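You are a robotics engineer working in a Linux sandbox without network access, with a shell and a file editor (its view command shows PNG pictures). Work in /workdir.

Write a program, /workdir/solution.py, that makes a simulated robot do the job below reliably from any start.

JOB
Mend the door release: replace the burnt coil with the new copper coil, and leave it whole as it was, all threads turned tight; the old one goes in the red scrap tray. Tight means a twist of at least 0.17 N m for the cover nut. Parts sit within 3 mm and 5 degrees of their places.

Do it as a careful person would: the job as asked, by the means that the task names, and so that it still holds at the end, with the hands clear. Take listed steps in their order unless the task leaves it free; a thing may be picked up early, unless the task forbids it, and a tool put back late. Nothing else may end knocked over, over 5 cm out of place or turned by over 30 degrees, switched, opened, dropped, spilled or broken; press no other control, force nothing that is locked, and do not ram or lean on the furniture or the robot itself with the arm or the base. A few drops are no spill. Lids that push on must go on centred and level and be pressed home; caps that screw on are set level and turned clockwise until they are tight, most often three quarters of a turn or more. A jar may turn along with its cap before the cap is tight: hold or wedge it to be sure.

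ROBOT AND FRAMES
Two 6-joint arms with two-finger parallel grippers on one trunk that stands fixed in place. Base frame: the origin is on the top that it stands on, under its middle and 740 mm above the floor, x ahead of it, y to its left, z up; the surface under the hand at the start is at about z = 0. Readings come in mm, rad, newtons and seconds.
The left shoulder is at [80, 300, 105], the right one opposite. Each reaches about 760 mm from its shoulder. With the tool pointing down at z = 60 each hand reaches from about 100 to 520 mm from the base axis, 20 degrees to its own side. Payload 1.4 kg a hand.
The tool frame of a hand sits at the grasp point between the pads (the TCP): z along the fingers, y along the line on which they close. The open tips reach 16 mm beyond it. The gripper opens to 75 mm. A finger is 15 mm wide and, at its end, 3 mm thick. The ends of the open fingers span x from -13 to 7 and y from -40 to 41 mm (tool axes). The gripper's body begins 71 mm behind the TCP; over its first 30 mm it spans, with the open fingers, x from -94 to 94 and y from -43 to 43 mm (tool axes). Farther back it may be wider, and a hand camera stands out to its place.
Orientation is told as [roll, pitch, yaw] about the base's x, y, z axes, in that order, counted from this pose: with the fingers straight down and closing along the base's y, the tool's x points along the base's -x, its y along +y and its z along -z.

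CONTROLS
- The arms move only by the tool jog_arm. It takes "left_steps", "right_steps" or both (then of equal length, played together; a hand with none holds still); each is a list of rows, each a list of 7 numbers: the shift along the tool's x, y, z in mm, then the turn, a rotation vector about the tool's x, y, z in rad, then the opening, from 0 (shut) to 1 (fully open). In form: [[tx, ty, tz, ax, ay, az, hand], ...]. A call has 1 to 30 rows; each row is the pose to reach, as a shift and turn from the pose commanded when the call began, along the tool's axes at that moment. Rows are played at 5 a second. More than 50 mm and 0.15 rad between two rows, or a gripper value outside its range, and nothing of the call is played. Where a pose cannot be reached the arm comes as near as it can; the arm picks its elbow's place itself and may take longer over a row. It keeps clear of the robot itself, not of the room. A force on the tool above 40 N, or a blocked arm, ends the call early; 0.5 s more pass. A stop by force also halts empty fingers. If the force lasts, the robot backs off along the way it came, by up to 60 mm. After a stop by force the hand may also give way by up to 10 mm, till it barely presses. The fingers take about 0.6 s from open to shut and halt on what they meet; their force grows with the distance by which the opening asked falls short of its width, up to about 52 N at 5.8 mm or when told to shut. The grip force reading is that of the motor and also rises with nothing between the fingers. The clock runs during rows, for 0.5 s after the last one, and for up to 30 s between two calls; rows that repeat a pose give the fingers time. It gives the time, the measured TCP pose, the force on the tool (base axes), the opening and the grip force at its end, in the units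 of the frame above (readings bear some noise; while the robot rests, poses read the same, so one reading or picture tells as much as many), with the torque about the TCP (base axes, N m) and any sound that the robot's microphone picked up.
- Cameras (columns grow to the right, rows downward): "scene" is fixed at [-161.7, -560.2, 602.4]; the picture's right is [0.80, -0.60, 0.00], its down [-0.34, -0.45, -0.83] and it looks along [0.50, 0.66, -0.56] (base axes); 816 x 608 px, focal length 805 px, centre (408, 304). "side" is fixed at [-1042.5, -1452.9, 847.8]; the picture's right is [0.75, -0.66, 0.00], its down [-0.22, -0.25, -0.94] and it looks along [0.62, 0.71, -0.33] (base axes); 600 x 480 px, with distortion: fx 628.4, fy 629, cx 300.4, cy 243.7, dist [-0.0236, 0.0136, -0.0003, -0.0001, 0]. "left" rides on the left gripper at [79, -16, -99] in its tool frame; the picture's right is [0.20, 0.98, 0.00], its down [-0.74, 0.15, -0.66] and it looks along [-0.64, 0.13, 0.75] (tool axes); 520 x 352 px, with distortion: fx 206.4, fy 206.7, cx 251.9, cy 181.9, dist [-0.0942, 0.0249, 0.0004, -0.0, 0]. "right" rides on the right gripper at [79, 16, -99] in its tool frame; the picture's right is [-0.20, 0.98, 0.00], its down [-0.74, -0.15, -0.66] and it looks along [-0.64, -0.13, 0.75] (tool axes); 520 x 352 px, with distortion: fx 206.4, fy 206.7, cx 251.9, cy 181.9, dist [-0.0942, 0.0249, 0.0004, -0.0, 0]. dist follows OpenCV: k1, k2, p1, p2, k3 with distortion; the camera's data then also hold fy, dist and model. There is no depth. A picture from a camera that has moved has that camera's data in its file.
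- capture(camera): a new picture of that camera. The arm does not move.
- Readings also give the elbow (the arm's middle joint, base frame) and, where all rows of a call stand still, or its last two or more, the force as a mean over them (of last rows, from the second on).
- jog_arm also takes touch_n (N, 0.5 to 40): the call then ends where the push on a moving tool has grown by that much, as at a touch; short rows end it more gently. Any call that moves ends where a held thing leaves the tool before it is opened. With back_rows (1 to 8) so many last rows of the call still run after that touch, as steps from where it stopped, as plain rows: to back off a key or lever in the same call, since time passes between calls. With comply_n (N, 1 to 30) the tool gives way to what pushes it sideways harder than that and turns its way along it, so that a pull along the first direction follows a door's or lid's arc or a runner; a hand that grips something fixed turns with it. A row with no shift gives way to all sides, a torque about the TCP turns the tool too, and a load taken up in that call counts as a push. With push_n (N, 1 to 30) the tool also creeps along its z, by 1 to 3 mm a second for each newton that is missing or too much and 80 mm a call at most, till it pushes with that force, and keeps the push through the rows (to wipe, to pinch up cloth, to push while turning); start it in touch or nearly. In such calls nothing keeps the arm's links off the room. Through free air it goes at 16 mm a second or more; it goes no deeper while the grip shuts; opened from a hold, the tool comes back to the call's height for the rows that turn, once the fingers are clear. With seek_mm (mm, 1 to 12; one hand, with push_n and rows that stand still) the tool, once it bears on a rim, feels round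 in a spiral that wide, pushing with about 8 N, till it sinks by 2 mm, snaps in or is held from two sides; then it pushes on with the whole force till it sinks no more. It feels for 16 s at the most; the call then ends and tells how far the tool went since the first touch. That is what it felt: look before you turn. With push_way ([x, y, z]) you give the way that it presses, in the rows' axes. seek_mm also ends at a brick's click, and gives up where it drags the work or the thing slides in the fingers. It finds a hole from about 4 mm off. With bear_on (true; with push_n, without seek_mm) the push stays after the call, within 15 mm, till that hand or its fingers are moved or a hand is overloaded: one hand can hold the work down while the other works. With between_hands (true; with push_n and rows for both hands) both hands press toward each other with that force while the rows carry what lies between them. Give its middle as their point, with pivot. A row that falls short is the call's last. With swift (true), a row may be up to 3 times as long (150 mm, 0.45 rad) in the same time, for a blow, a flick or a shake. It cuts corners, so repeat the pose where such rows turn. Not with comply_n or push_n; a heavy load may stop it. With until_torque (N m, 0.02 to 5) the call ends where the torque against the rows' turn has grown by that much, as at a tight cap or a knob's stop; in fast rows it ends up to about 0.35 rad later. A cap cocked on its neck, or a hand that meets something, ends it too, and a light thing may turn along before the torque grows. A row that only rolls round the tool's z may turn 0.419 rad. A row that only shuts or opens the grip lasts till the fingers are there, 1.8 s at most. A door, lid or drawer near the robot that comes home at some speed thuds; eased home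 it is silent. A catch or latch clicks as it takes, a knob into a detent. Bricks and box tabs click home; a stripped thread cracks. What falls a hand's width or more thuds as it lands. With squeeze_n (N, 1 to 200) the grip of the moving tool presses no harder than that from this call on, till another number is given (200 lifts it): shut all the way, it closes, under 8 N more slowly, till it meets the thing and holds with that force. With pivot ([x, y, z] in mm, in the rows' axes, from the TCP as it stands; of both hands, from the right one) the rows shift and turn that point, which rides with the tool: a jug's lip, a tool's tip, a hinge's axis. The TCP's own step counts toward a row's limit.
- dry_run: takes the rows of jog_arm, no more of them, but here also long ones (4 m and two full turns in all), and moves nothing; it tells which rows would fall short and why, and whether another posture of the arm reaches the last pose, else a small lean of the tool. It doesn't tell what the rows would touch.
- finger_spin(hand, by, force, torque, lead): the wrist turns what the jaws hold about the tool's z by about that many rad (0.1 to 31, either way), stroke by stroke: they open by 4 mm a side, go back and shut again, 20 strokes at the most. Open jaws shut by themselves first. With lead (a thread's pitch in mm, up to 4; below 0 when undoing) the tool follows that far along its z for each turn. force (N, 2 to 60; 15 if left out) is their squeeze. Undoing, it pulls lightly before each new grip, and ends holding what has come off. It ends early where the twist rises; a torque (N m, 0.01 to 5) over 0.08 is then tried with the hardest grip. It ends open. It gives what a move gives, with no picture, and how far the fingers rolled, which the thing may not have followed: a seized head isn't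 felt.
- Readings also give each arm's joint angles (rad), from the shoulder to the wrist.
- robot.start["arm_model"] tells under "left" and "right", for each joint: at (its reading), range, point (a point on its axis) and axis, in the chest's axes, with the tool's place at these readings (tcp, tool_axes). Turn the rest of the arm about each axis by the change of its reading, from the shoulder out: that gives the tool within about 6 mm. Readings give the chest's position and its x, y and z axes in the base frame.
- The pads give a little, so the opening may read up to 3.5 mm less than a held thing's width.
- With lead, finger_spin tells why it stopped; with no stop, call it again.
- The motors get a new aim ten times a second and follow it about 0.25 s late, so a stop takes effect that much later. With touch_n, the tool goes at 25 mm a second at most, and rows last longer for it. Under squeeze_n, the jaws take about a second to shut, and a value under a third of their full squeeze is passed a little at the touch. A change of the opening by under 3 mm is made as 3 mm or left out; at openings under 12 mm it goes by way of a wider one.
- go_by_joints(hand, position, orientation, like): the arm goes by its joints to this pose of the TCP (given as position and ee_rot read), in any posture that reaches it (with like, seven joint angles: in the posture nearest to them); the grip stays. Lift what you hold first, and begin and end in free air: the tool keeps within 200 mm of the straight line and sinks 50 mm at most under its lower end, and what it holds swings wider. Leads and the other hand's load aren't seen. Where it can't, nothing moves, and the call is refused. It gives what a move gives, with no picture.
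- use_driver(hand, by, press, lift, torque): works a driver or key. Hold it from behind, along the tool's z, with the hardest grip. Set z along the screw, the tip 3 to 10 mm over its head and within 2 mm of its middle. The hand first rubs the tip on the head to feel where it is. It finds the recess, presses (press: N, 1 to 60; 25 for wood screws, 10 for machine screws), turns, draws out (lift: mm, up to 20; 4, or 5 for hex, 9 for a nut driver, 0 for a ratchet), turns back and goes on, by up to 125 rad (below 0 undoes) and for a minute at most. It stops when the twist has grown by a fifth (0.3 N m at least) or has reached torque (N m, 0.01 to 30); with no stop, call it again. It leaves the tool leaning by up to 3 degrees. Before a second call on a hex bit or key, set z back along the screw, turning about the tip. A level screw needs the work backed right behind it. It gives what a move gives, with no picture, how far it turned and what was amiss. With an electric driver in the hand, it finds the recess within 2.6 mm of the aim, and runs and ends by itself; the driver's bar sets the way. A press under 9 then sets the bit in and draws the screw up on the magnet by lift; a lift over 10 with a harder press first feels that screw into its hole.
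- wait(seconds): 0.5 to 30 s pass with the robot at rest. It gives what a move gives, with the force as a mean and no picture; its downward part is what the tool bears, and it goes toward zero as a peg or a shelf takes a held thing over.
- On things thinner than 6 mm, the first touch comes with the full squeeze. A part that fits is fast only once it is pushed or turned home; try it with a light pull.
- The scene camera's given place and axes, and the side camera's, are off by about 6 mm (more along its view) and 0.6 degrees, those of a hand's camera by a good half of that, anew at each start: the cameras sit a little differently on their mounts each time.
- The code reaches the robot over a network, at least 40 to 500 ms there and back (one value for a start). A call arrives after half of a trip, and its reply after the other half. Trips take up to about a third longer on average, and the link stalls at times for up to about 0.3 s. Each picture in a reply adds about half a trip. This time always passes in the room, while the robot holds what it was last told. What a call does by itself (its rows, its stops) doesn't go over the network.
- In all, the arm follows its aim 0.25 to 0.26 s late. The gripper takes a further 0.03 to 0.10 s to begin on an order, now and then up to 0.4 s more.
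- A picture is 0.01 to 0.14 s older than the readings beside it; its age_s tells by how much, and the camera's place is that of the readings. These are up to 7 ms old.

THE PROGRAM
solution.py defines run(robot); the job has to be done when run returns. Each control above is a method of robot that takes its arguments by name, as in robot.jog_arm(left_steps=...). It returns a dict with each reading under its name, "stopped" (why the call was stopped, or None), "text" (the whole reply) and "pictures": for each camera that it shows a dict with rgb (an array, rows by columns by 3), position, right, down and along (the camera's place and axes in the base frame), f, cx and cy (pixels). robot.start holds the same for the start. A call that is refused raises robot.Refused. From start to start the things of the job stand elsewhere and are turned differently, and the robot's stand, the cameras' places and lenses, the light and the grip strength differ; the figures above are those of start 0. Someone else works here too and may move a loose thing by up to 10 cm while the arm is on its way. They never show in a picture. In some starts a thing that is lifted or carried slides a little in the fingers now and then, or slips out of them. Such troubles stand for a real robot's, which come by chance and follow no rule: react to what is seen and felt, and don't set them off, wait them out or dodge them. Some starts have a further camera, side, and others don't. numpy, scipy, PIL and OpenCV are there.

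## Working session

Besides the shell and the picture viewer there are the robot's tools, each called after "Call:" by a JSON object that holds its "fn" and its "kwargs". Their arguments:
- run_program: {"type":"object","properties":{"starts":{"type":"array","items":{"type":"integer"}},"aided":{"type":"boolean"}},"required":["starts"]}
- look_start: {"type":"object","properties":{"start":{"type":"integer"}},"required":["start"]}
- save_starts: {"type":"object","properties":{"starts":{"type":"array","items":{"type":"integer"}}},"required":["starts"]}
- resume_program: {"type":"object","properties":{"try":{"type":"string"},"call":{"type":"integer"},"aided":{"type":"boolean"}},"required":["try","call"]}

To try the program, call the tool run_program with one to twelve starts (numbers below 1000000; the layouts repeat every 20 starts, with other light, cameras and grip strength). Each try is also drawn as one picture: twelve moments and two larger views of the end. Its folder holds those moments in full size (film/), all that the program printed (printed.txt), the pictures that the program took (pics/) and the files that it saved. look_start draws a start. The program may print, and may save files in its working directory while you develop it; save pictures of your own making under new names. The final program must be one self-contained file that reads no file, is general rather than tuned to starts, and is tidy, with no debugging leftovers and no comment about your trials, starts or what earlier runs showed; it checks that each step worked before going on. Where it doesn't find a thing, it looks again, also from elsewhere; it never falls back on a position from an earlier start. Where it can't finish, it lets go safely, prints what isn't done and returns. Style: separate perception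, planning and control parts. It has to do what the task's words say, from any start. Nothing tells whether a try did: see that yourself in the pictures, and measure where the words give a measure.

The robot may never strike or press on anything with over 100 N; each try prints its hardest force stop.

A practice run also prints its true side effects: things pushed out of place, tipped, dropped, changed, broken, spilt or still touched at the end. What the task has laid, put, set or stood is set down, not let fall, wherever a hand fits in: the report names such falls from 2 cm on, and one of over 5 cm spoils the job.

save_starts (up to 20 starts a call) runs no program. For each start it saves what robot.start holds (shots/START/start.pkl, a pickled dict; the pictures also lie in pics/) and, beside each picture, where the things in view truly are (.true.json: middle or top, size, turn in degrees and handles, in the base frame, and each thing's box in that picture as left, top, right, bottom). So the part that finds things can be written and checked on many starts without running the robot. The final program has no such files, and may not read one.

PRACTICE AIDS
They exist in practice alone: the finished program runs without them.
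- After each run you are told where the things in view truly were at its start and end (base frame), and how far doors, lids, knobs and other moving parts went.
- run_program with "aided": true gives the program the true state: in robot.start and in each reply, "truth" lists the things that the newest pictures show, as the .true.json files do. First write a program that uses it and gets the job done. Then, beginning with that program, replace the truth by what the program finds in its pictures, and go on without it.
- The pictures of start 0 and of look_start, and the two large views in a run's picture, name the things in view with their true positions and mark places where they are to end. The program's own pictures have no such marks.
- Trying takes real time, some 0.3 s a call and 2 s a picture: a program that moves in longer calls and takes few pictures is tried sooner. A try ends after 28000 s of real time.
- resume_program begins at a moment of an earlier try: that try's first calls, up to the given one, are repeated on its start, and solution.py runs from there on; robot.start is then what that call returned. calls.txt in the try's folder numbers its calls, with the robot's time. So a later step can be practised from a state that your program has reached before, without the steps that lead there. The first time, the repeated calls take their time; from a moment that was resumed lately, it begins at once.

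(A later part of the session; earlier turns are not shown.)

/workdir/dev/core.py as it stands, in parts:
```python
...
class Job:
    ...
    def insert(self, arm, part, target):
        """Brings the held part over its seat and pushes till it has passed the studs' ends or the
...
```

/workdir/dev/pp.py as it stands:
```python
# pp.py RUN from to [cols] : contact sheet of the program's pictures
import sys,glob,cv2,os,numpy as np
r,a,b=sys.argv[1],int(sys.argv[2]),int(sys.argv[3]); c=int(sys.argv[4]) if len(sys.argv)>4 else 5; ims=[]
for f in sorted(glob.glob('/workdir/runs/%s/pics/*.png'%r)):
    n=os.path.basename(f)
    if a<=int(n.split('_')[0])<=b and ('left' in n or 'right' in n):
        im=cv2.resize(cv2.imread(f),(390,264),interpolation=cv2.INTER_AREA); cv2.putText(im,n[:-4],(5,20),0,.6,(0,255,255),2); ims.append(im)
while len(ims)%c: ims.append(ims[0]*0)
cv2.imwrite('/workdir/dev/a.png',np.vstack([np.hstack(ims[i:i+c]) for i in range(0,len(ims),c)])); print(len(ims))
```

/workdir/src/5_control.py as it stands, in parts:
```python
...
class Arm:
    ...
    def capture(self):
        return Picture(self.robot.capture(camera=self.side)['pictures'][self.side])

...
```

View /workdir/dev/b.png

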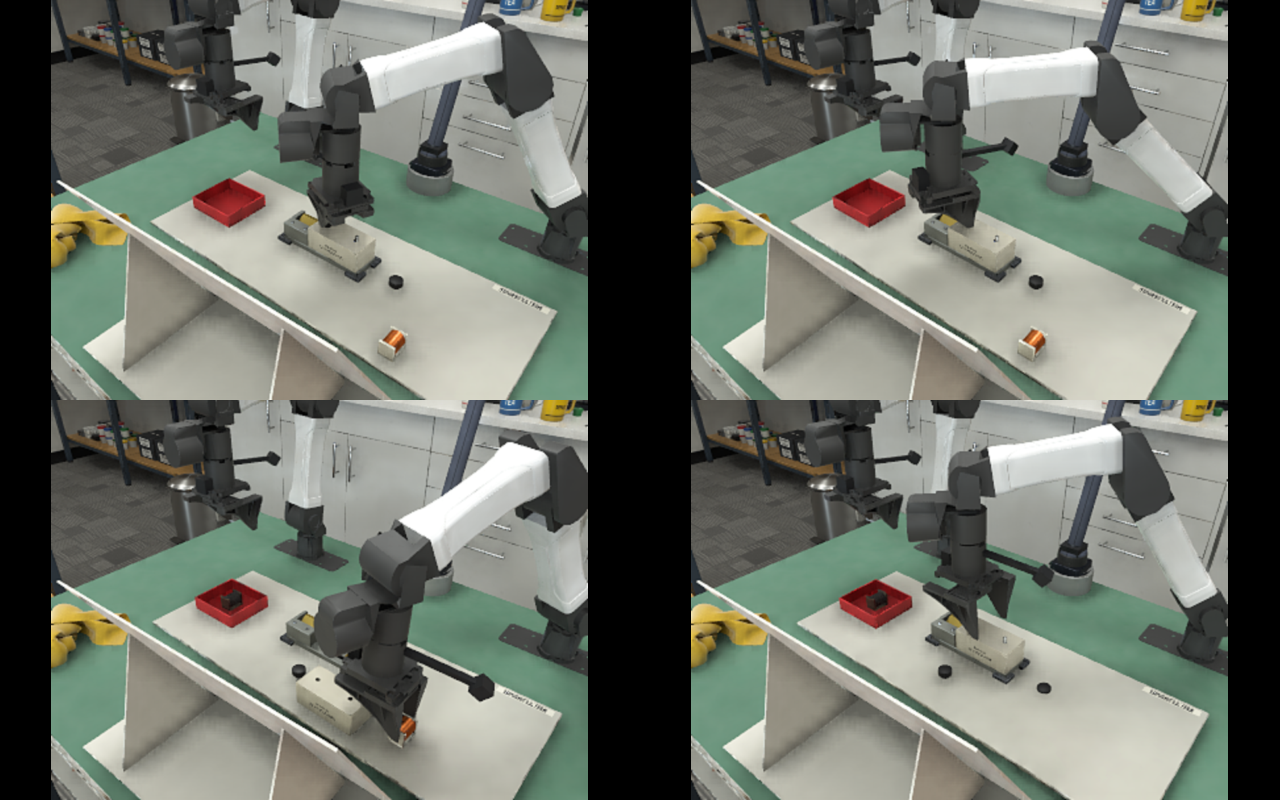

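View /workdir/dev/a.png

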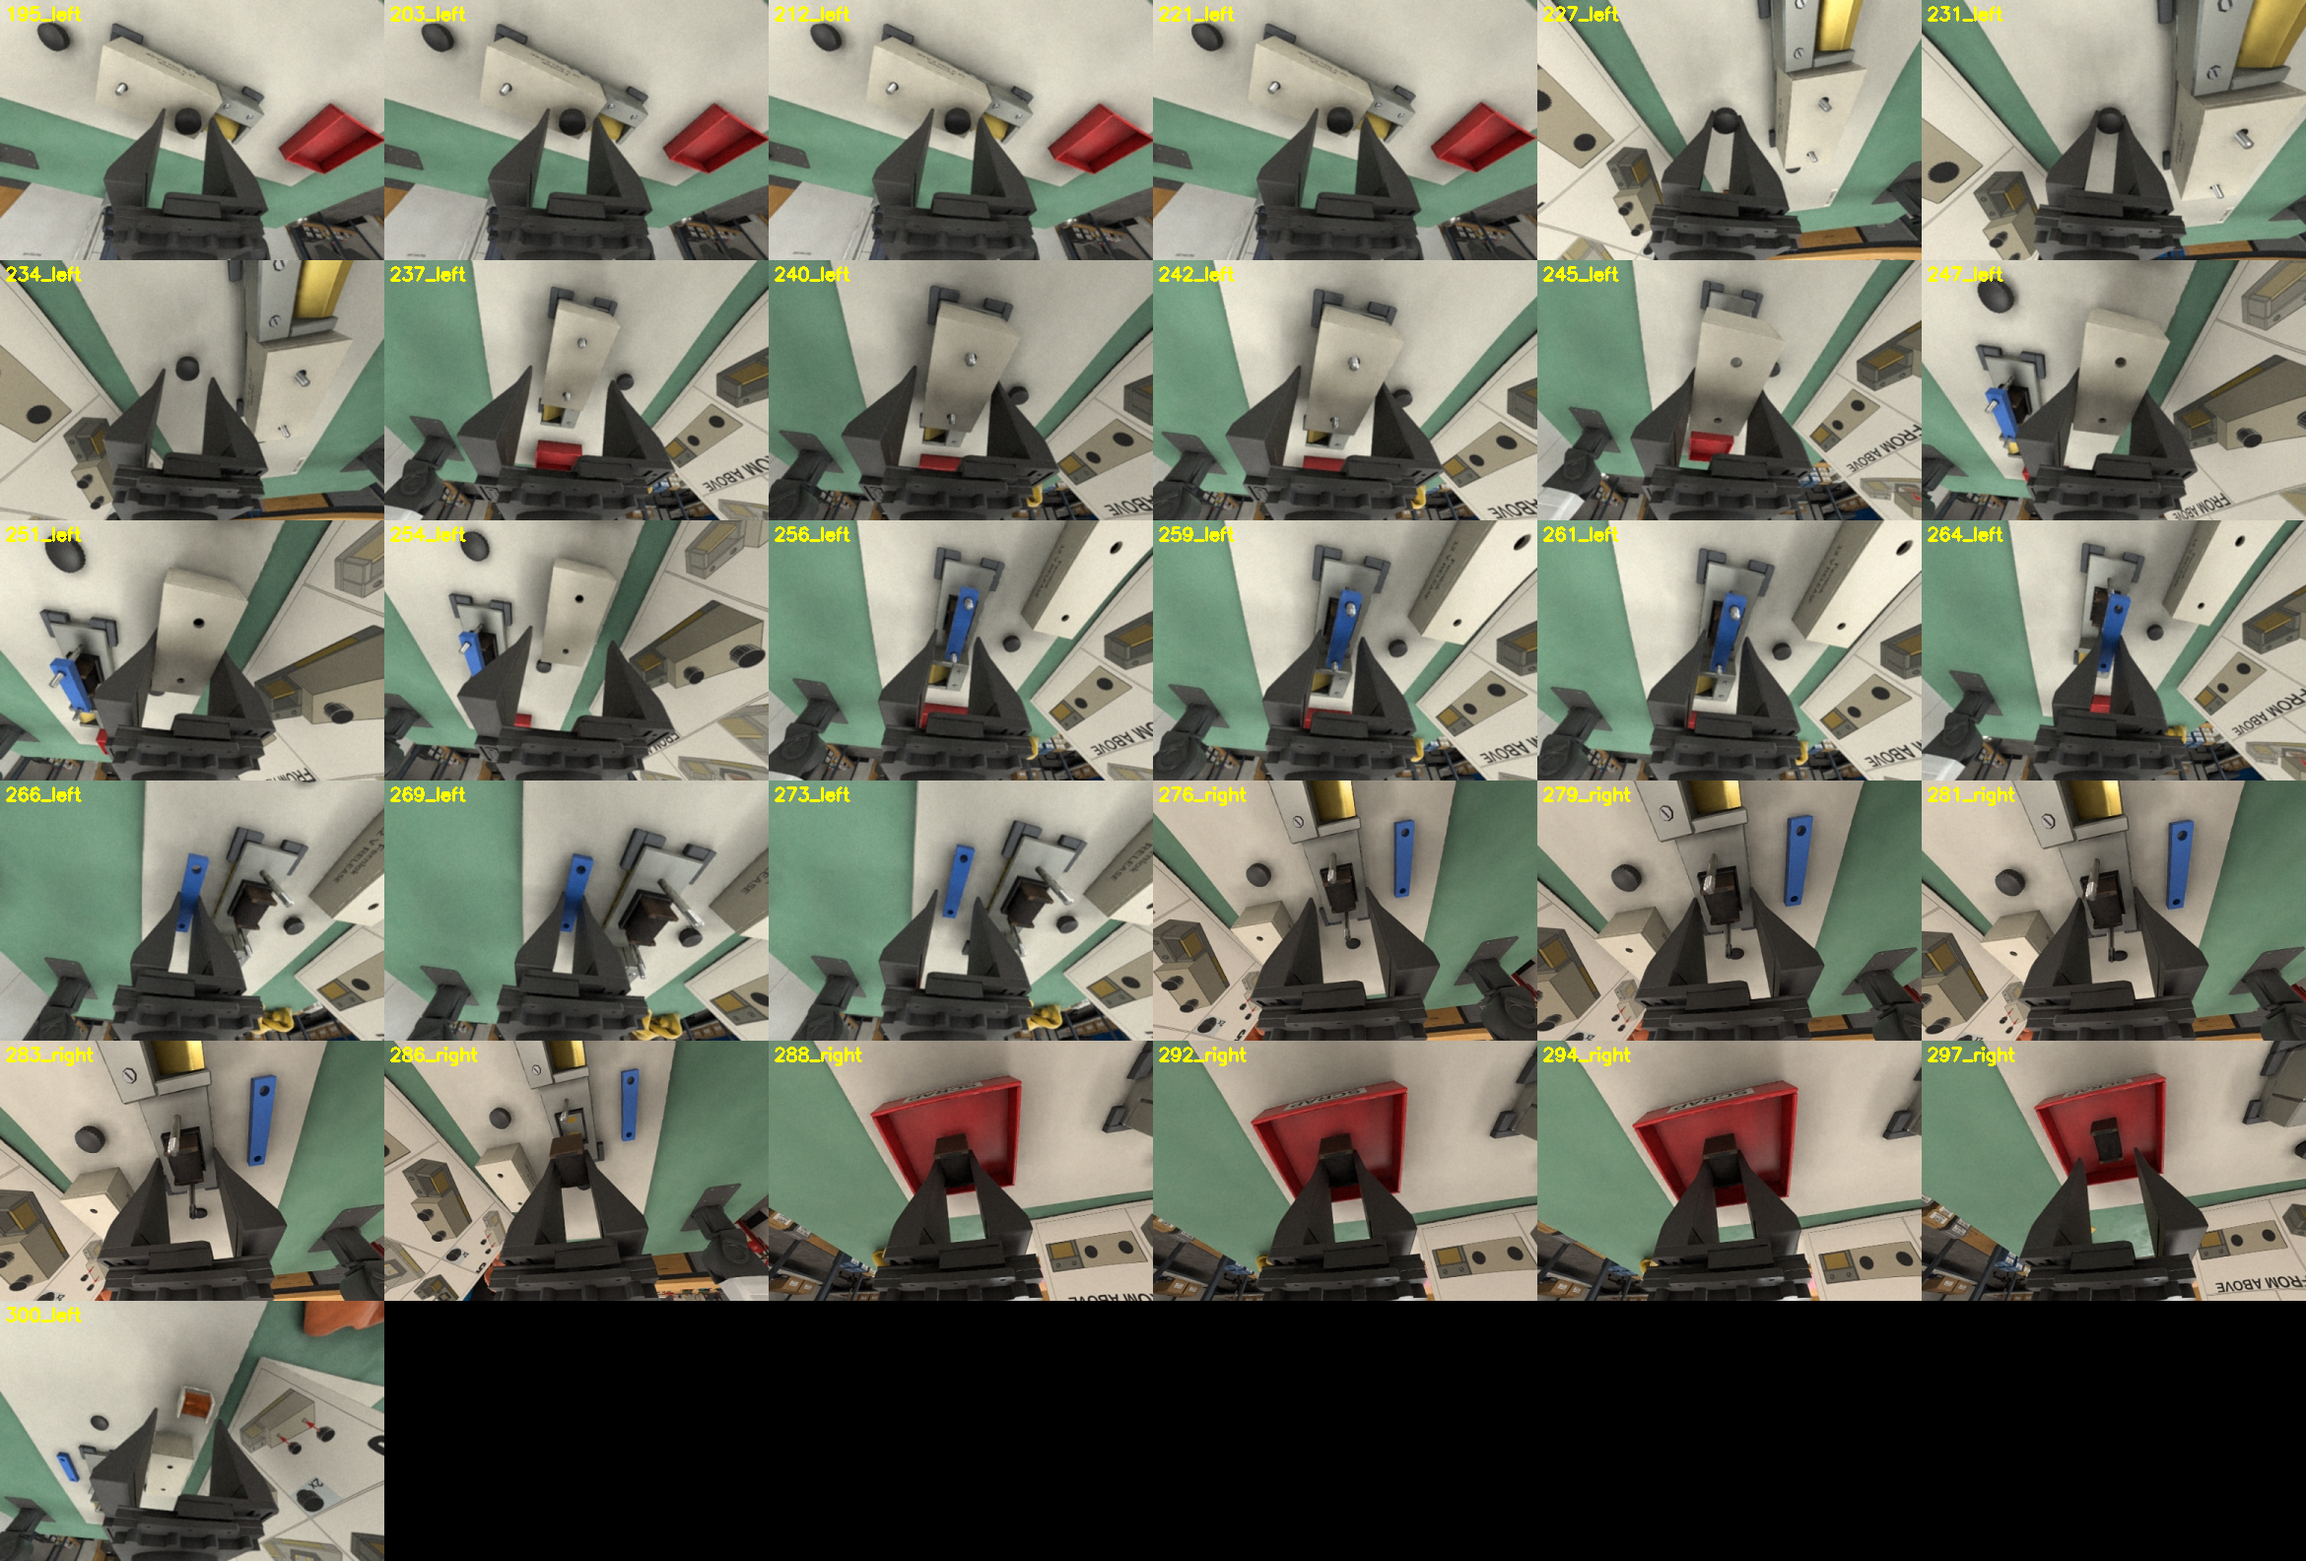

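```bash
cd /workdir && python3 dev/pp.py 042_start425 300 440 7
```

```text
63
```

View /workdir/dev/a.png

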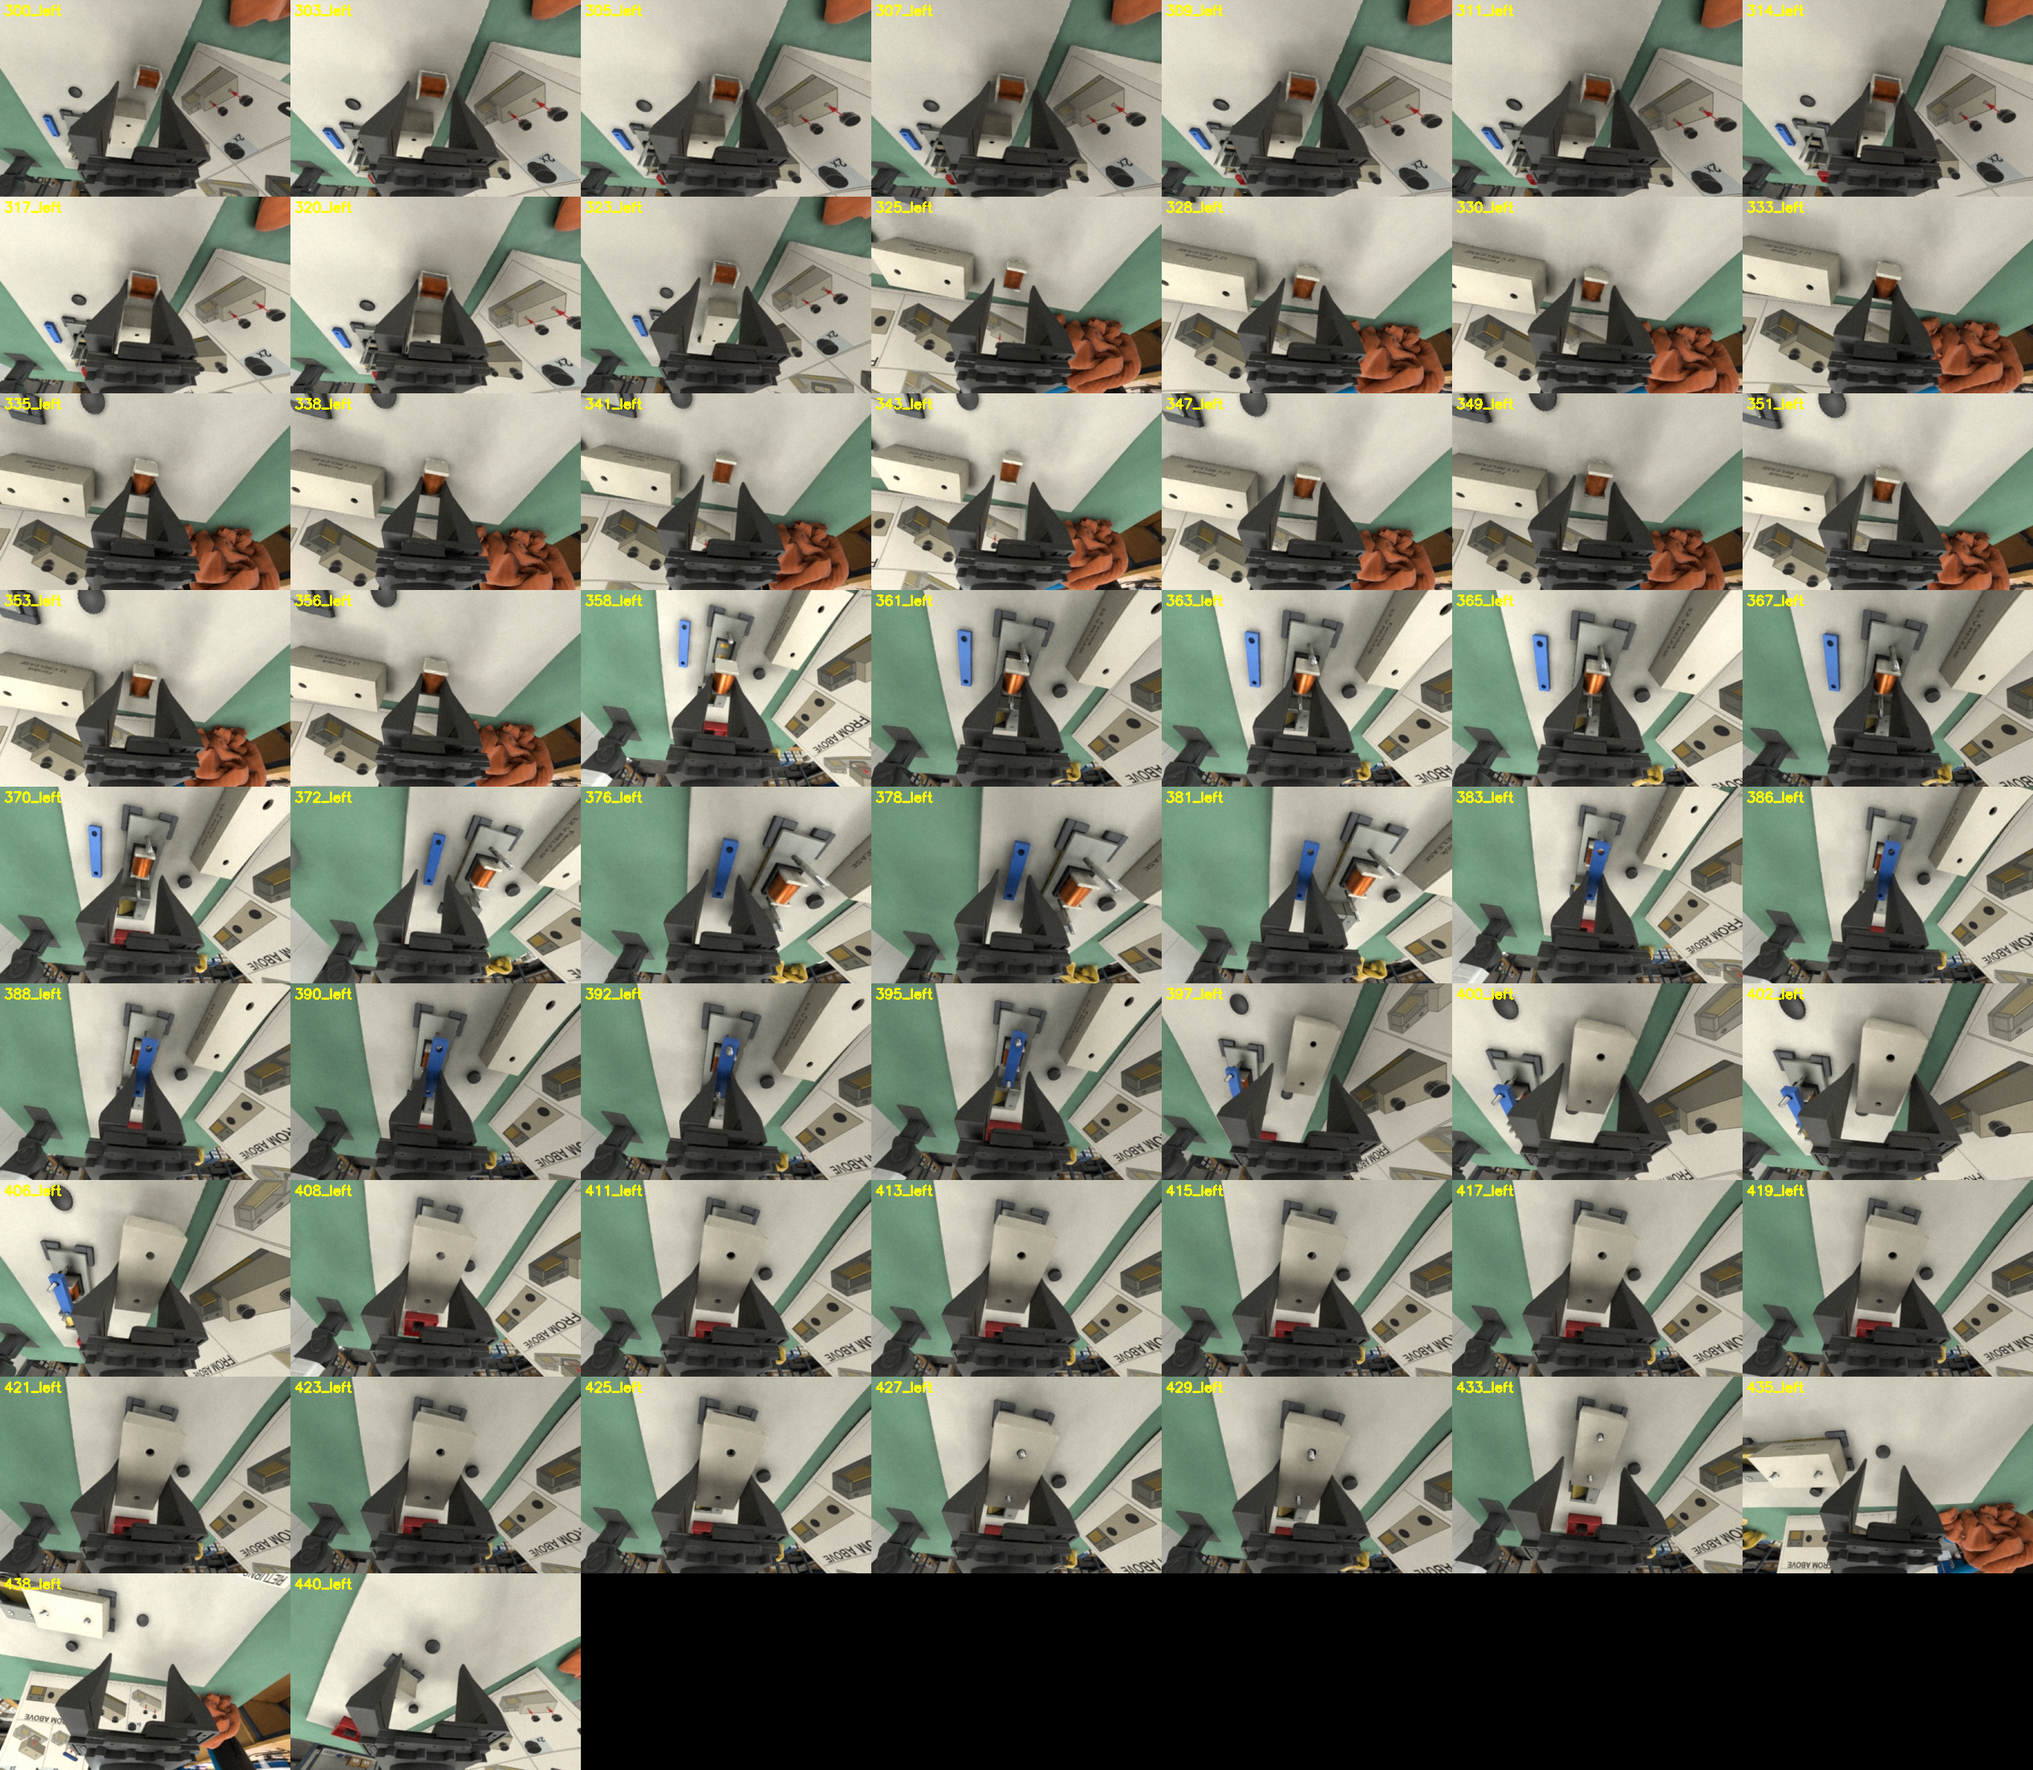

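```bash
cd /workdir && python3 - <<'E'
import cv2,numpy as np
spots={'221_left':(54,37),'247_left':(74,35),'251_left':(66,33),'254_left':(92,27),'273_left':(200,168),'276_right':(201,162),'279_right':(200,172),'281_right':(200,174),'283_right':(200,172),'300_left':(100,122),'303_left':(84,140),'397_left':(104,27)}
ims=[]
for n,(x,y) in spots.items():
    im=cv2.imread(f'runs/042_start425/pics/{n}.png'); x,y=int(x*520/388),int(y*520/388)
    im=cv2.copyMakeBorder(im,40,40,40,40,0)[y:y+80,x:x+80]
    im=cv2.resize(im,(320,320),interpolation=cv2.INTER_CUBIC); cv2.putText(im,n,(5,20),0,.6,(0,255,255),2); ims.append(im)
cv2.imwrite('dev/b.png',np.vstack([np.hstack(ims[:4]),np.hstack(ims[4:8]),np.hstack(ims[8:])]))
E
cat runs/042_start425/pics/254_left.json | head -50; cat dev/wrap.py
```

```text
{"position": [411.2, 159.1, 175.2], "right": [0.9606, 0.2776, -0.003], "down": [0.1965, -0.6721, 0.7139], "along": [0.1962, -0.6864, -0.7003], "f": 206.4, "cx": 251.9, "cy": 181.9, "fy": 206.7, "dist": [-0.0942, 0.0249, 0.0004, -0.0, 0], "model": "radial", "age_s": 0.024}import sys,os,pickle,copy,time,traceback
sys.path.insert(0,'/workdir/dev')
import importlib, numpy as np, cv2
core=importlib.import_module(os.environ.get('CORE','core'))
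np.set_printoptions(precision=2,suppress=True,linewidth=220)
KEY=['nutA','nutB','cover','bar','burnt','coil','tray']
TN={'cover nut':'nut','release cover':'cover','copper coil':'coil','burnt coil':'burnt','red scrap tray':'tray'}
class S: n=0; out=None; truth=None; origin=None; looks=0; job=None; t=0
def say(*a):
    if S.out: print('[%d]'%S.n,*a,file=S.out,flush=True)
def f(v,k=1): return '('+' '.join('%.*f'%(k,x) for x in v)+')'
def pf(T):
    y=core.heading(T); l=core.rotation_vector(core.rotation([0,0,-y])@T[:3,:3])
    return f(T[:3,3])+f(np.degrees([l[0],l[1],y]))
class Proxy:
    def __init__(s,r): s.r=r; s.start=r.start; s.Refused=r.Refused; s.note(r.start)
    def note(s,d):
        if 'truth' in d:
            S.truth=[t for t in d['truth'] if 'centre' in t and 'size' in t]
            for t in S.truth:
                if t['name']=='repair board' and S.origin is None: S.origin=np.array([t['centre'][0]-20,t['centre'][1]+10,0])
    def __getattr__(s,name):
        def call(**kw):
            S.n+=1
            try: d=getattr(s.r,name)(**kw)
            except s.Refused as e: S.n-=1; say('REFUSED',name,e); raise
            s.note(d)
            if name=='capture': S.shot=d['pictures'][kw['camera']]
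            else:
                side='left' if 'left_steps' in kw or kw.get('hand')=='left' else 'right'
                extra=[l for l in d['text'].split('\n') if not l.startswith(('left_','right_','chest','time_s','left joints','right joints','stops so far'))]
                rows=kw.get(side+'_steps',[]); S.t=d.get('time_s')
                say('   ',name,side,len(rows),{k:v for k,v in kw.items() if not k.endswith('steps')} or '','t',S.t,'w',d.get(side+'_grip_width'),'F',d.get(side+'_contact_force'),'Mz',d.get(side+'_ft_torque',[0]*3)[2],extra or '')
            return d
        return call
def states(w): return [(p.place,None if p.pose is None else p.pose.copy(),p.cov,p.drift) for p in w.parts]
def truth_of(key,est):
    if not S.truth or S.origin is None: return None
    c=[t for t in S.truth if TN.get(t['name'],'bar' if ('bar' in t['name'] or 'retain' in t['name']) else None)==key.rstrip('AB')]
    if not c: return None
    return min(c,key=lambda t:np.linalg.norm(np.array(t['centre'])-S.origin-est))
def mid(p,T): return core.transform(T,[0,0,{'cover nut':8,'retainer bar':5}.get(p.name,p.extent[2]/2)])
def install():
    E=core.Eye; obs=E.observe
    def observe(s,picture,q,opening,world):
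        snap=dict(eye=copy.deepcopy(s),states=states(world),q=q,opening=opening,shot={k:v for k,v in S.shot.items() if k!='rgb'},png=cv2.imencode('.png',S.shot['rgb'])[1],truth=S.truth,origin=S.origin)
        pickle.dump(snap,open('look_%04d.pkl'%S.n,'wb')); before=s.hand(q); t0=time.time(); S.looks+=1
        L=obs(s,picture,q,opening,world)
        if L is None: say('LOOK FAILED',pf(before)); return L
        H=s.hand(q); txt=''
        for k,p in zip(KEY,world.parts):
            if p in L and L[p].sought>3:
                txt+=' %s:%.2f/%d'%(k,L[p].quality,L[p].sought)
                T=H@p.pose if p.place=='held' else p.pose; t=truth_of(k,mid(p,T))
                if p.place=='held': txt+='HELD'+pf(p.pose)+'at'+pf(T)
                if t:
                    e=mid(p,T)-(np.array(t['centre'])-S.origin)
                    if np.abs(e).max()>1.3 or p.place=='held': txt+='err'+f(e)+('tilt%s'%t['tilt'] if t['tilt'] else '')
        say('look',pf(H),'jump',f(H[:3,3]-before[:3,3]),'bench:%.2f/%d'%(L['bench'].quality,L['bench'].sought)+txt,'%.1fs'%(time.time()-t0))
        return L
    E.observe=observe
    def traced(cls,name):
        fn=getattr(cls,name)
        def g(*a,**k):
            def nm(x):
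                if isinstance(x,core.Part): return KEY[S.job.world.parts.index(x)]
                if isinstance(x,core.Arm): return x.side
                if isinstance(x,core.Sighting): return 'ev%.0f q%.2f '%(x.evidence,x.quality)+f(x.pose[:3,3])+'up'+f(x.pose[2,:3],2)
                if isinstance(x,np.ndarray) and x.shape==(4,4): return pf(x)
                if isinstance(x,(float,int,bool,np.bool_)): return '%.2f'%x
                if isinstance(x,tuple): return '<'+' '.join(nm(y) for y in x)+'>'
                return ''
            say('>',name,*[nm(x) for x in a])
            try: r=fn(*a,**k)
            except (core.Setback,core.Unfinished) as e: say('<',name,'RAISED',e); raise
            if r is not None: say('<',name,nm(r))
            return r
        setattr(cls,name,staticmethod(g) if isinstance(cls,type) and isinstance(cls.__dict__[name],staticmethod) else g)
    rec=core.Job.recover
    def recover(s):
        checkpoint(s,S.step,'ck_r%04d.pkl'%S.n); return rec(s)
    core.Job.recover=recover
    for n in 'drag survey spot find seek_fallen travel settle pick park put_down insert turn_nut comes_away start_nut recover rest'.split():
        if hasattr(core.Job,n): traced(core.Job,n)
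    for n in 'plan_drag plan_pick plan_parking plan_turning locate locate_upright'.split(): traced(core,n)
    tr=core.Arm._track
    def track(s,path,*a,**k):
        q0=s.q.copy(); r=tr(s,path,*a,**k); P=np.array([q0]+list(path)); run=[]
        for j in range(6):
            d=np.diff(P[:,j])[::-1]; d=d[np.abs(d)>1e-4]
            if not len(d): run.append(0); continue
            n=np.argmax(np.r_[np.sign(d)!=np.sign(d[0]),True]); run.append(d[:n].sum())
        cmd=s.chain.solve(s.command,s.q,slack=.1); e=s.eye.hand(s.q)[:3,3]-s.eye.hand(path[-1])[:3,3]
        say('    track',s.side,'run',f(np.array(run)*1e3,0),'err',f((s.q-path[-1])*1e3,0),'lag',f((cmd-s.q)*1e3,0),'mm',f(e))
        pickle.dump((S.n,s.side,P,s.q.copy(),cmd,bool(s.held),s.jaws),open('track.pkl','ab'))
        return r
    core.Arm._track=track
    traced(core.Arm,'press'); traced(core.Arm,'approach'); traced(core.Arm,'rub'); traced(E,'calibrate')
def inject_near(p,seed,skip=()):
    """deliberate drops while the part is over the release, at a random moment"""
    rng=np.random.default_rng(seed); fol=core.Arm.follow; done={}
    def follow(s,frames,jaws=None):
        if s.held and len(frames)>1 and S.step not in skip:
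            if S.step not in done: done[S.step]=rng.random()>=p
            C=np.array([core.transform(x@s.held.pose,s.held.middle) for x in frames]); seat=s.held.seat[:3,3]
            near=np.flatnonzero(np.linalg.norm(C[:,:2]-seat[:2],axis=1)<12)
            if not done[S.step] and len(near):
                done[S.step]=True; k=int(rng.choice(near)); path=s._joint_path(frames[:k+1])
                say('INJECT drop',s.held.name,'at',pf(frames[k]@s.held.pose)); w=min(s.opening+6,75)
                path=path+[path[-1]]*2; j=[0]*k+[w]*3+[0]*9
                s._track(path,s.lead,0,j[:len(path)+2]); s.set_jaws(0); raise core.Setback('injected')
        return fol(s,frames,jaws)
    core.Arm.follow=follow
def inject(p_drop,bias,seed):
    """deliberate drops during carries, and a bias at insertion"""
    rng=np.random.default_rng(seed); fol=core.Arm.follow; S.drops={}
    def follow(s,frames,jaws=None):
        if s.held and len(frames)>2 and S.in_travel:
            key=(S.step,); P=np.array([s.pose[:3,3]]+[x[:3,3] for x in frames]); d=np.cumsum(np.linalg.norm(np.diff(P,axis=0),axis=1))
            if d[-1]>15 and S.drops.get(key,0)<1 and rng.random()<p_drop*(1 if d[-1]>50 else .3):
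                S.drops[key]=1; k=int(np.searchsorted(d,rng.uniform(.1,1)*d[-1])); path=s._joint_path(frames[:k+3]); k=min(k,len(path)-1)
                say('INJECT drop',s.held.name,'at',pf(frames[k]@s.held.pose)); w=min(s.opening+14,75)
                path=path+[path[-1]]*2; j=[0]*k+[w]*3+[0]*9
                s._track(path,s.lead,0,j[:len(path)+2]); s.set_jaws(0); raise core.Setback('injected')
        return fol(s,frames,jaws)
    core.Arm.follow=follow; tr=core.Job.travel
    def travel(*a,**k):
        S.in_travel=True
        try: return tr(*a,**k)
        finally: S.in_travel=False
    core.Job.travel=travel; S.in_travel=False
    if bias:
        st=core.Job.settle
        def settle(s,arm,part,goal,points,tol):
            if part.holder and S.drops.get(('b',S.step)) is None:
                S.drops[('b',S.step)]=1; a=rng.uniform(0,6.28); D=core.level(bias*np.cos(a),bias*np.sin(a)); say('INJECT bias',f(D[:2,3]))
                return st(s,arm,part,lambda:D@goal(),points,tol)
            return st(s,arm,part,goal,points,tol)
        core.Job.settle=settle
def checkpoint(job,i,name=None):
    r=job.robot; job.robot=None
    for a in job.arms: a.robot=None
    pickle.dump((job,S.n,S.origin),open(name or 'ck_%02d.pkl'%i,'wb')); say('RECOVER step' if name else 'CHECKPOINT step',i,'call',S.n)
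    job.robot=r
    for a in job.arms: a.robot=r
def load(path):
    job,n,o=pickle.load(open(path,'rb')); w=core.World(); job.world.bench=w.bench
    for a in job.arms:
        if not hasattr(a,'balked'): a.balked=[]
    for p,q in zip(job.world.parts,w.parts):
        for k,v in q.__dict__.items():
            if k not in ('pose','cov','drift','place','holder') and (k in ('solids','grip','hover','catch','extent','squeeze','rests','outline','middle','corners','lean') or not hasattr(p,k)): setattr(p,k,v)
    return job,n,o
def run(robot,resume=None,first=0,upto=99,after=None,drop=0,bias=0,at=None,shift=None,near=0):
    S.out=open('trace.txt','w'); say('WALL',time.strftime('%H:%M:%S')); install(); robot=Proxy(robot); inject(drop,bias,int(abs(sum(robot.start['left_position']))*1000)+first); t0=time.time()
    if near: inject_near(near,int(abs(sum(robot.start['right_position']))*1000)+first)
    if resume:
        job,S.n,S.origin=load('/workdir/runs/%s/ck_%s.pkl'%(resume,'r%04d'%at if at else '%02d'%first)); job.robot=robot
        for a in job.arms: a.robot=robot
    else: job=core.Job(robot)
    S.job=job; steps=job.steps(); ok=True
    try:
        for i,(name,step,subject) in enumerate(steps):
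            if i<first: continue
            checkpoint(job,i)
            if i>=upto: break
            say('STEP',i,name); S.step=i
            if shift==i:
                say('INJECT bench shift')
                for a in job.arms: a.eye.bench=a.eye.bench@core.level(-20,30,0,0.04)
            try:
                if at and i==first:
                    first_try=[1]; real=step
                    def step(x):
                        if first_try: first_try.pop(); raise core.Setback('resumed')
                        return real(x)
                job.persist(step,subject)
            except (core.Unfinished,robot.Refused) as e:
                print('STOPPED at step',i,name,e); ok=False; break
        if after: after(job,robot)
        if upto==99 or not ok: job.withdraw()
    except Exception:
        traceback.print_exc(); ok=False; say(traceback.format_exc())
    for a in job.arms: say(a.side,'offset',f(a.eye.offset*1e3,0),'bench',pf(a.eye.bench),'origin',S.origin,'lead',f(a.lead[0]*1e3,0),f(a.lead[1]*1e3,0))
    say('WALL',time.strftime('%H:%M:%S')); print('OK' if ok else 'FAILED','calls',S.n,'looks',S.looks,'t',S.t,'real %.0f'%(time.time()-t0))
def replay(path):
    s=pickle.load(open(path,'rb')); w=core.World()
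    for p,st in zip(w.parts,s['states']): p.place,p.pose,p.cov,p.drift=st
    shot=dict(s['shot'],rgb=cv2.imdecode(s['png'],1)); S.truth,S.origin=s['truth'],s['origin']
    return s['eye'],core.Picture(shot),s['q'],s['opening'],w
def draw(pic,layers,k=2,crop=None,gain=1.2):
    im=cv2.resize((pic.rgb*gain).clip(0,255).astype(np.uint8)[:,:,::-1],None,fx=k,fy=k,interpolation=cv2.INTER_CUBIC)
    for l in layers:
        e=l.edges
        if e is None or not len(e): continue
        uv=pic.pixels(core.transform(l.pose,e.points)); o,st=e.match(pic,2); m=o-((uv-e.pixels)*e.across).sum(1)[:,None]; ok=(st*(np.abs(m)<1)).max(1)
        for p,g,pale in zip(uv,ok,e.pale):
            cv2.circle(im,tuple(int(v) for v in np.round(((p+.5)*k-.5)*16)),14,((255,200,0) if pale else (0,255,0)) if g>.3 else (0,0,255),-1,cv2.LINE_AA,4)
    return im if crop is None else im[crop[1]*k:crop[3]*k,crop[0]*k:crop[2]*k]
```

View /workdir/dev/b.png

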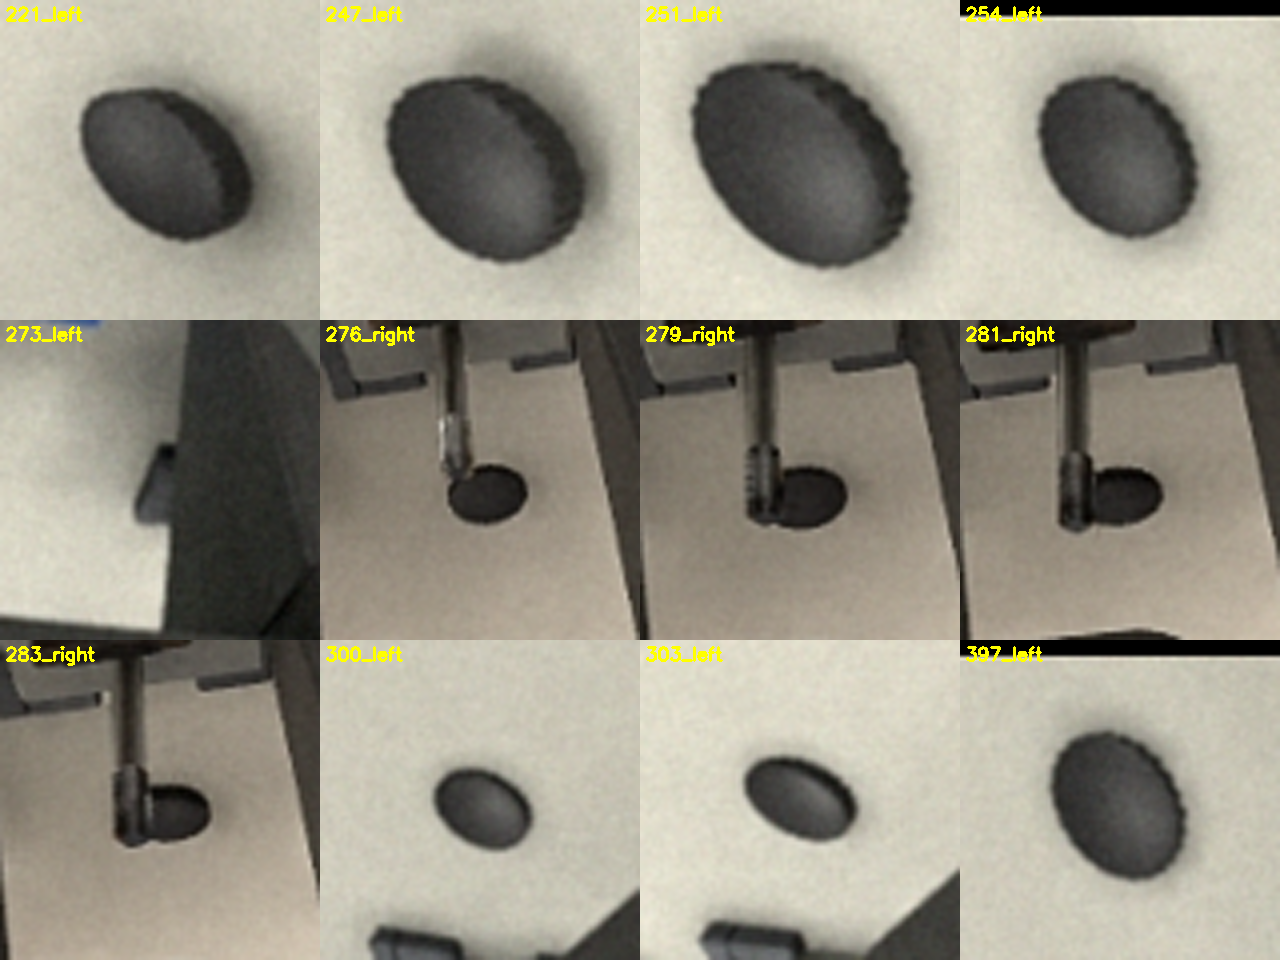

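```bash
cd /workdir && cp dev/core.py dev/core042.py && cp -r src dev/src_042 && cat > dev/solution_peek.py <<'E'
import sys; sys.path.insert(0,'/workdir/dev')
import ed
def show(d):
    print(d.get('time_s'),[(t['name'],t['centre'],t.get('yaw'),t.get('tilt')) for t in d.get('truth',[]) if t['name'] in ('cover nut','repair board','release cover')])
def run(robot):
    print({k:v for k,v in robot.start.items() if k.startswith('left_')})
    show(robot.start)
    for k in range(3):
        show(robot.capture(camera='scene')); robot.wait(seconds=5)
E
cp dev/solution_peek.py solution.py; sed -n 1,400p src/5_control.py
```

```text
# ------------------------------------------------------------------------------------------------
# Control
# ------------------------------------------------------------------------------------------------

class Arm:
    """One arm: it follows poses on the bench, leading each joint by what its friction holds back."""

    FRICTION = np.array([[6, 22, 18, 19, 17, 15], [-7, -28, -21, -23, -19, -17]]) / 1000
    SPREAD = np.array([0.01, 0.02, 0.02, 0.018, 0.018, 0.035])
    SLACK, MOST_LEAN = 0.4, 0.6
    LEAST_TRAVEL = np.array([0.012, 0.02, 0.02, 0.02, 0.02, 0.02])

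    def __init__(self, robot, side):
        start = robot.start
        self.robot, self.side = robot, side
        self.chain = Chain(start['arm_model'][side], np.array(start['chest position']))
        self._read(start)
        self.command, self.jaws = self.reading, self.opening
        self.lead, self.local_lead, self.approached = self.FRICTION.copy(), None, np.inf
        shot = start['pictures'][side]
        camera = pose(shot['position'],
                      nearest_rotation(np.transpose([shot['right'], shot['down'], shot['along']])))
        self.eye = Eye(self.chain, inverse(self.reading) @ camera, self.q)
        self.held, self.grasp, self.resting, self.adrift = None, 0.0, False, False
        self.balked = []

    @property
    def pose(self):
        return self.eye.hand(self.q)

    @property
    def has_dropped(self):
        return self.held is not None and self.jaws == 0 and self.opening < self.grasp - 3

    @property
    def shoulder(self):
        return transform(inverse(self.eye.bench), self.chain.points[0])

    def azimuth(self, frame):
        offset = frame[:3, 3] - self.shoulder
        return np.arctan2(offset[1], offset[0])

    def solve(self, frame, q=None):
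        return self.chain.solve(self.eye.bench @ frame, q, self.eye.offset + self.eye.play)

    @contextlib.contextmanager
    def trying(self, goal):
        """Remembers a pose if what is done there goes wrong."""
        try:
            yield
        except Setback:
            self.balked.append(goal)
            raise

    def balks(self, frame):
        """How often things have gone wrong at about this pose."""
        return sum(np.linalg.norm(untwist(inverse(frame) @ other) / np.repeat([40, 0.5], 3)) < 1
                   for other in self.balked)

    def backed(self, frame, distance):
        """A pose drawn back upward; empty fingers keep to their planes, to pass what is between."""
        way = UP if self.held else UP - frame[2, 1] * frame[:3, 1]
        return level(*distance * way / np.linalg.norm(way)) @ frame

    def capture(self):
        return Picture(self.robot.capture(camera=self.side)['pictures'][self.side])

    def anchor(self):
        """Commands the pose where the arm is, as a stop or a row that falls short shifts its aim."""
        self.command, self.adrift = self.reading, False
        try:
            self._read(self.robot.go_by_joints(hand=self.side, **self.posture))
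        except self.robot.Refused:
            self.adrift = True

    def follow(self, frames, jaws=None):
        """Moves through hand poses in free air and rests at the last."""
        path = self._joint_path(frames)
        if tilt(inverse(frames[-1]) @ self.eye.hand(path[-1])) > self.MOST_LEAN:
            raise Setback(f'the {self.side} arm does not reach that far')
        self._track(path, self.lead, 0.2, jaws)

    def line(self, goal):
        self.follow(between(self, self.pose, goal, 10)[1:])

    def work(self, frames, **options):
        """Moves through hand poses while in contact. Returns whether a torque stopped it."""
        return self._track(self._joint_path(frames), self.lead, 0.0, **options)

    def approach(self, goal, point):
        """Comes down to `goal` with every joint moving; repeated there, it gets more exact.

        `point` is the point of the hand frame that is to be exact if the hand has to lean.
        """
        end = self.solve(goal, self.q)
        miss = transform(goal, point) - transform(self.eye.hand(end), point)
        goal = level(*miss) @ goal
        end = self.solve(goal, end)
        start = self.backed(goal, 15)
        back = self.solve(start, end) - end
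        jacobian = self.chain.forward(end)[1]
        offsetting = np.array([1, 0, 0, 0, -np.sign(jacobian[:3, 0] @ jacobian[:3, 4]), 1])
        back = np.sign(back + 0.008 * offsetting) * np.maximum(np.abs(back), self.LEAST_TRAVEL)
        back = np.clip(end + back, *self.chain.limits(self.eye.offset)) - end
        if np.abs(end - self.approached).max() > 0.15:
            self.local_lead = self.lead.copy()
        self.approached = end
        path = self._joint_path(between(self, self.pose, start, 10)[1:-1])
        self._track(path + [end + back * share for share in (1, 1, 0.7, 0.4, 0.15, 0)],
                    self.local_lead, 0.5)

    def press(self, depth):
        """Goes on straight down from an approach, with the joints' lead as it stands."""
        lead = self.chain.solve(self.command, self.q, slack=self.SLACK) - self.q
        lead = np.clip(lead, self.FRICTION[1] - self.SPREAD, self.FRICTION[0] + self.SPREAD)
        path = self._joint_path(between(self, self.pose, raised(self.pose, -depth), 3)[1:])
        self._play([q + lead for q in path + [path[-1]] * 2], self.jaws)

    def rub(self, centre, radius):
        """Spirals out from a pose and back to it, so that a part that bears on a rim finds its way."""
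        radii = np.r_[np.linspace(0.3, 1, 12), np.ones(12), 0.5, 0] * radius
        self.work([level(r * np.cos(0.7 * k), r * np.sin(0.7 * k)) @ centre
                   for k, r in enumerate(radii)])

    def set_jaws(self, opening, squeeze=None):
        """Lets the arm stop pressing, then moves the fingers."""
        options = {} if squeeze is None else {'squeeze_n': squeeze}
        self._play([self.q] * 4, [self.jaws] + [opening] * 3, **options)

    def let_go(self):
        self.held = None
        self.set_jaws(min(self.opening + JAW_ROOM, 75))

    def _joint_path(self, frames):
        path = [self.q]
        for frame in frames:
            path.append(self.solve(frame, path[-1]))
        return path[1:]

    def _track(self, path, lead, gain, jaws=None, **options):
        """Follows joint readings with a `lead` for each way, which it corrects by the final miss."""
        last, run, commands = self.q.copy(), np.zeros(6), []
        for q in path:
            change = np.where(np.abs(q - last) > 0.002, q - last, 0)
            last, run = last + change, np.where(change * run < 0, 0, run) + change
            commands.append(q + np.select([run > 0, run < 0], lead))
        stopped = self._play(commands + [commands[-1]] * 2, self.jaws if jaws is None else jaws,
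                             **options)
        miss = np.clip(path[-1] - self.q, -0.02, 0.02)
        lead += gain * miss * np.array([run > 0.009, run < -0.009])
        np.clip(lead, self.FRICTION - self.SPREAD, self.FRICTION + self.SPREAD, out=lead)
        return stopped

    def _play(self, commands, jaws, **options):
        """Sends joint aims as rows. Returns whether a torque stopped them."""
        if self.adrift:
            self.anchor()
        steps, last = [], self.chain.solve(self.command, self.q, slack=self.SLACK)
        for q, opening in zip(commands, np.broadcast_to(jaws, len(commands))):
            steps += [(frame, opening) for frame in self._rows(last, q)]
            last = q
        while steps:
            rows = []
            for frame, opening in steps[:30]:
                motion = untwist(inverse(self.command) @ frame)
                if np.linalg.norm(motion[3:]) > 2.6:
                    break
                rows.append([*(motion * np.tile(TOOL_SIGNS, 2)).tolist(), float(opening) / 75])
            reply = self.robot.jog_arm(**{self.side + '_steps': rows}, **options)
            (self.command, self.jaws), steps = steps[len(rows) - 1], steps[len(rows):]
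            self._read(reply)
            if self._interrupted(reply):
                return True
        return False

    def _rows(self, start, end):
        """Hand poses that lead the joints evenly from `start` to `end`, each within a row's limits."""
        for count in itertools.count(1):
            frames = [self.chain.forward(q)[0] for q in np.linspace(start, end, count + 1)]
            motions = [untwist(inverse(a) @ b) for a, b in zip(frames, frames[1:])]
            if (np.linalg.norm(np.reshape(motions, (-1, 2, 3)), axis=2) < (45, 0.147)).all():
                return frames[1:]

    def _interrupted(self, reply):
        stopped, fell_short = reply['stopped'] or '', 'out of reach' in reply['text']
        if 'torque grew' in stopped:
            self.command = self.reading
            return True
        if stopped or fell_short:
            self.anchor()
        if self.has_dropped:
            raise Setback(f'the {self.held.name} slipped out of the {self.side} hand')
        if stopped or fell_short:
            raise Setback(stopped or f'the {self.side} arm fell short of a pose')
        return False

    def _read(self, reply):
        position, angles, joints = (reply[f'{self.side}_{name}']
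                                    for name in ('position', 'ee_rot', 'joint angles'))
        self.posture = {'position': position, 'orientation': angles, 'like': joints}
        roll, pitch, yaw = (rotation(turn) for turn in np.diag(angles))
        self.reading = pose(position, yaw @ pitch @ roll)
        self.opening = reply[self.side + '_grip_width']
        self.q = self.chain.solve(self.reading, np.array(joints)[self.chain.joints], slack=self.SLACK)
```

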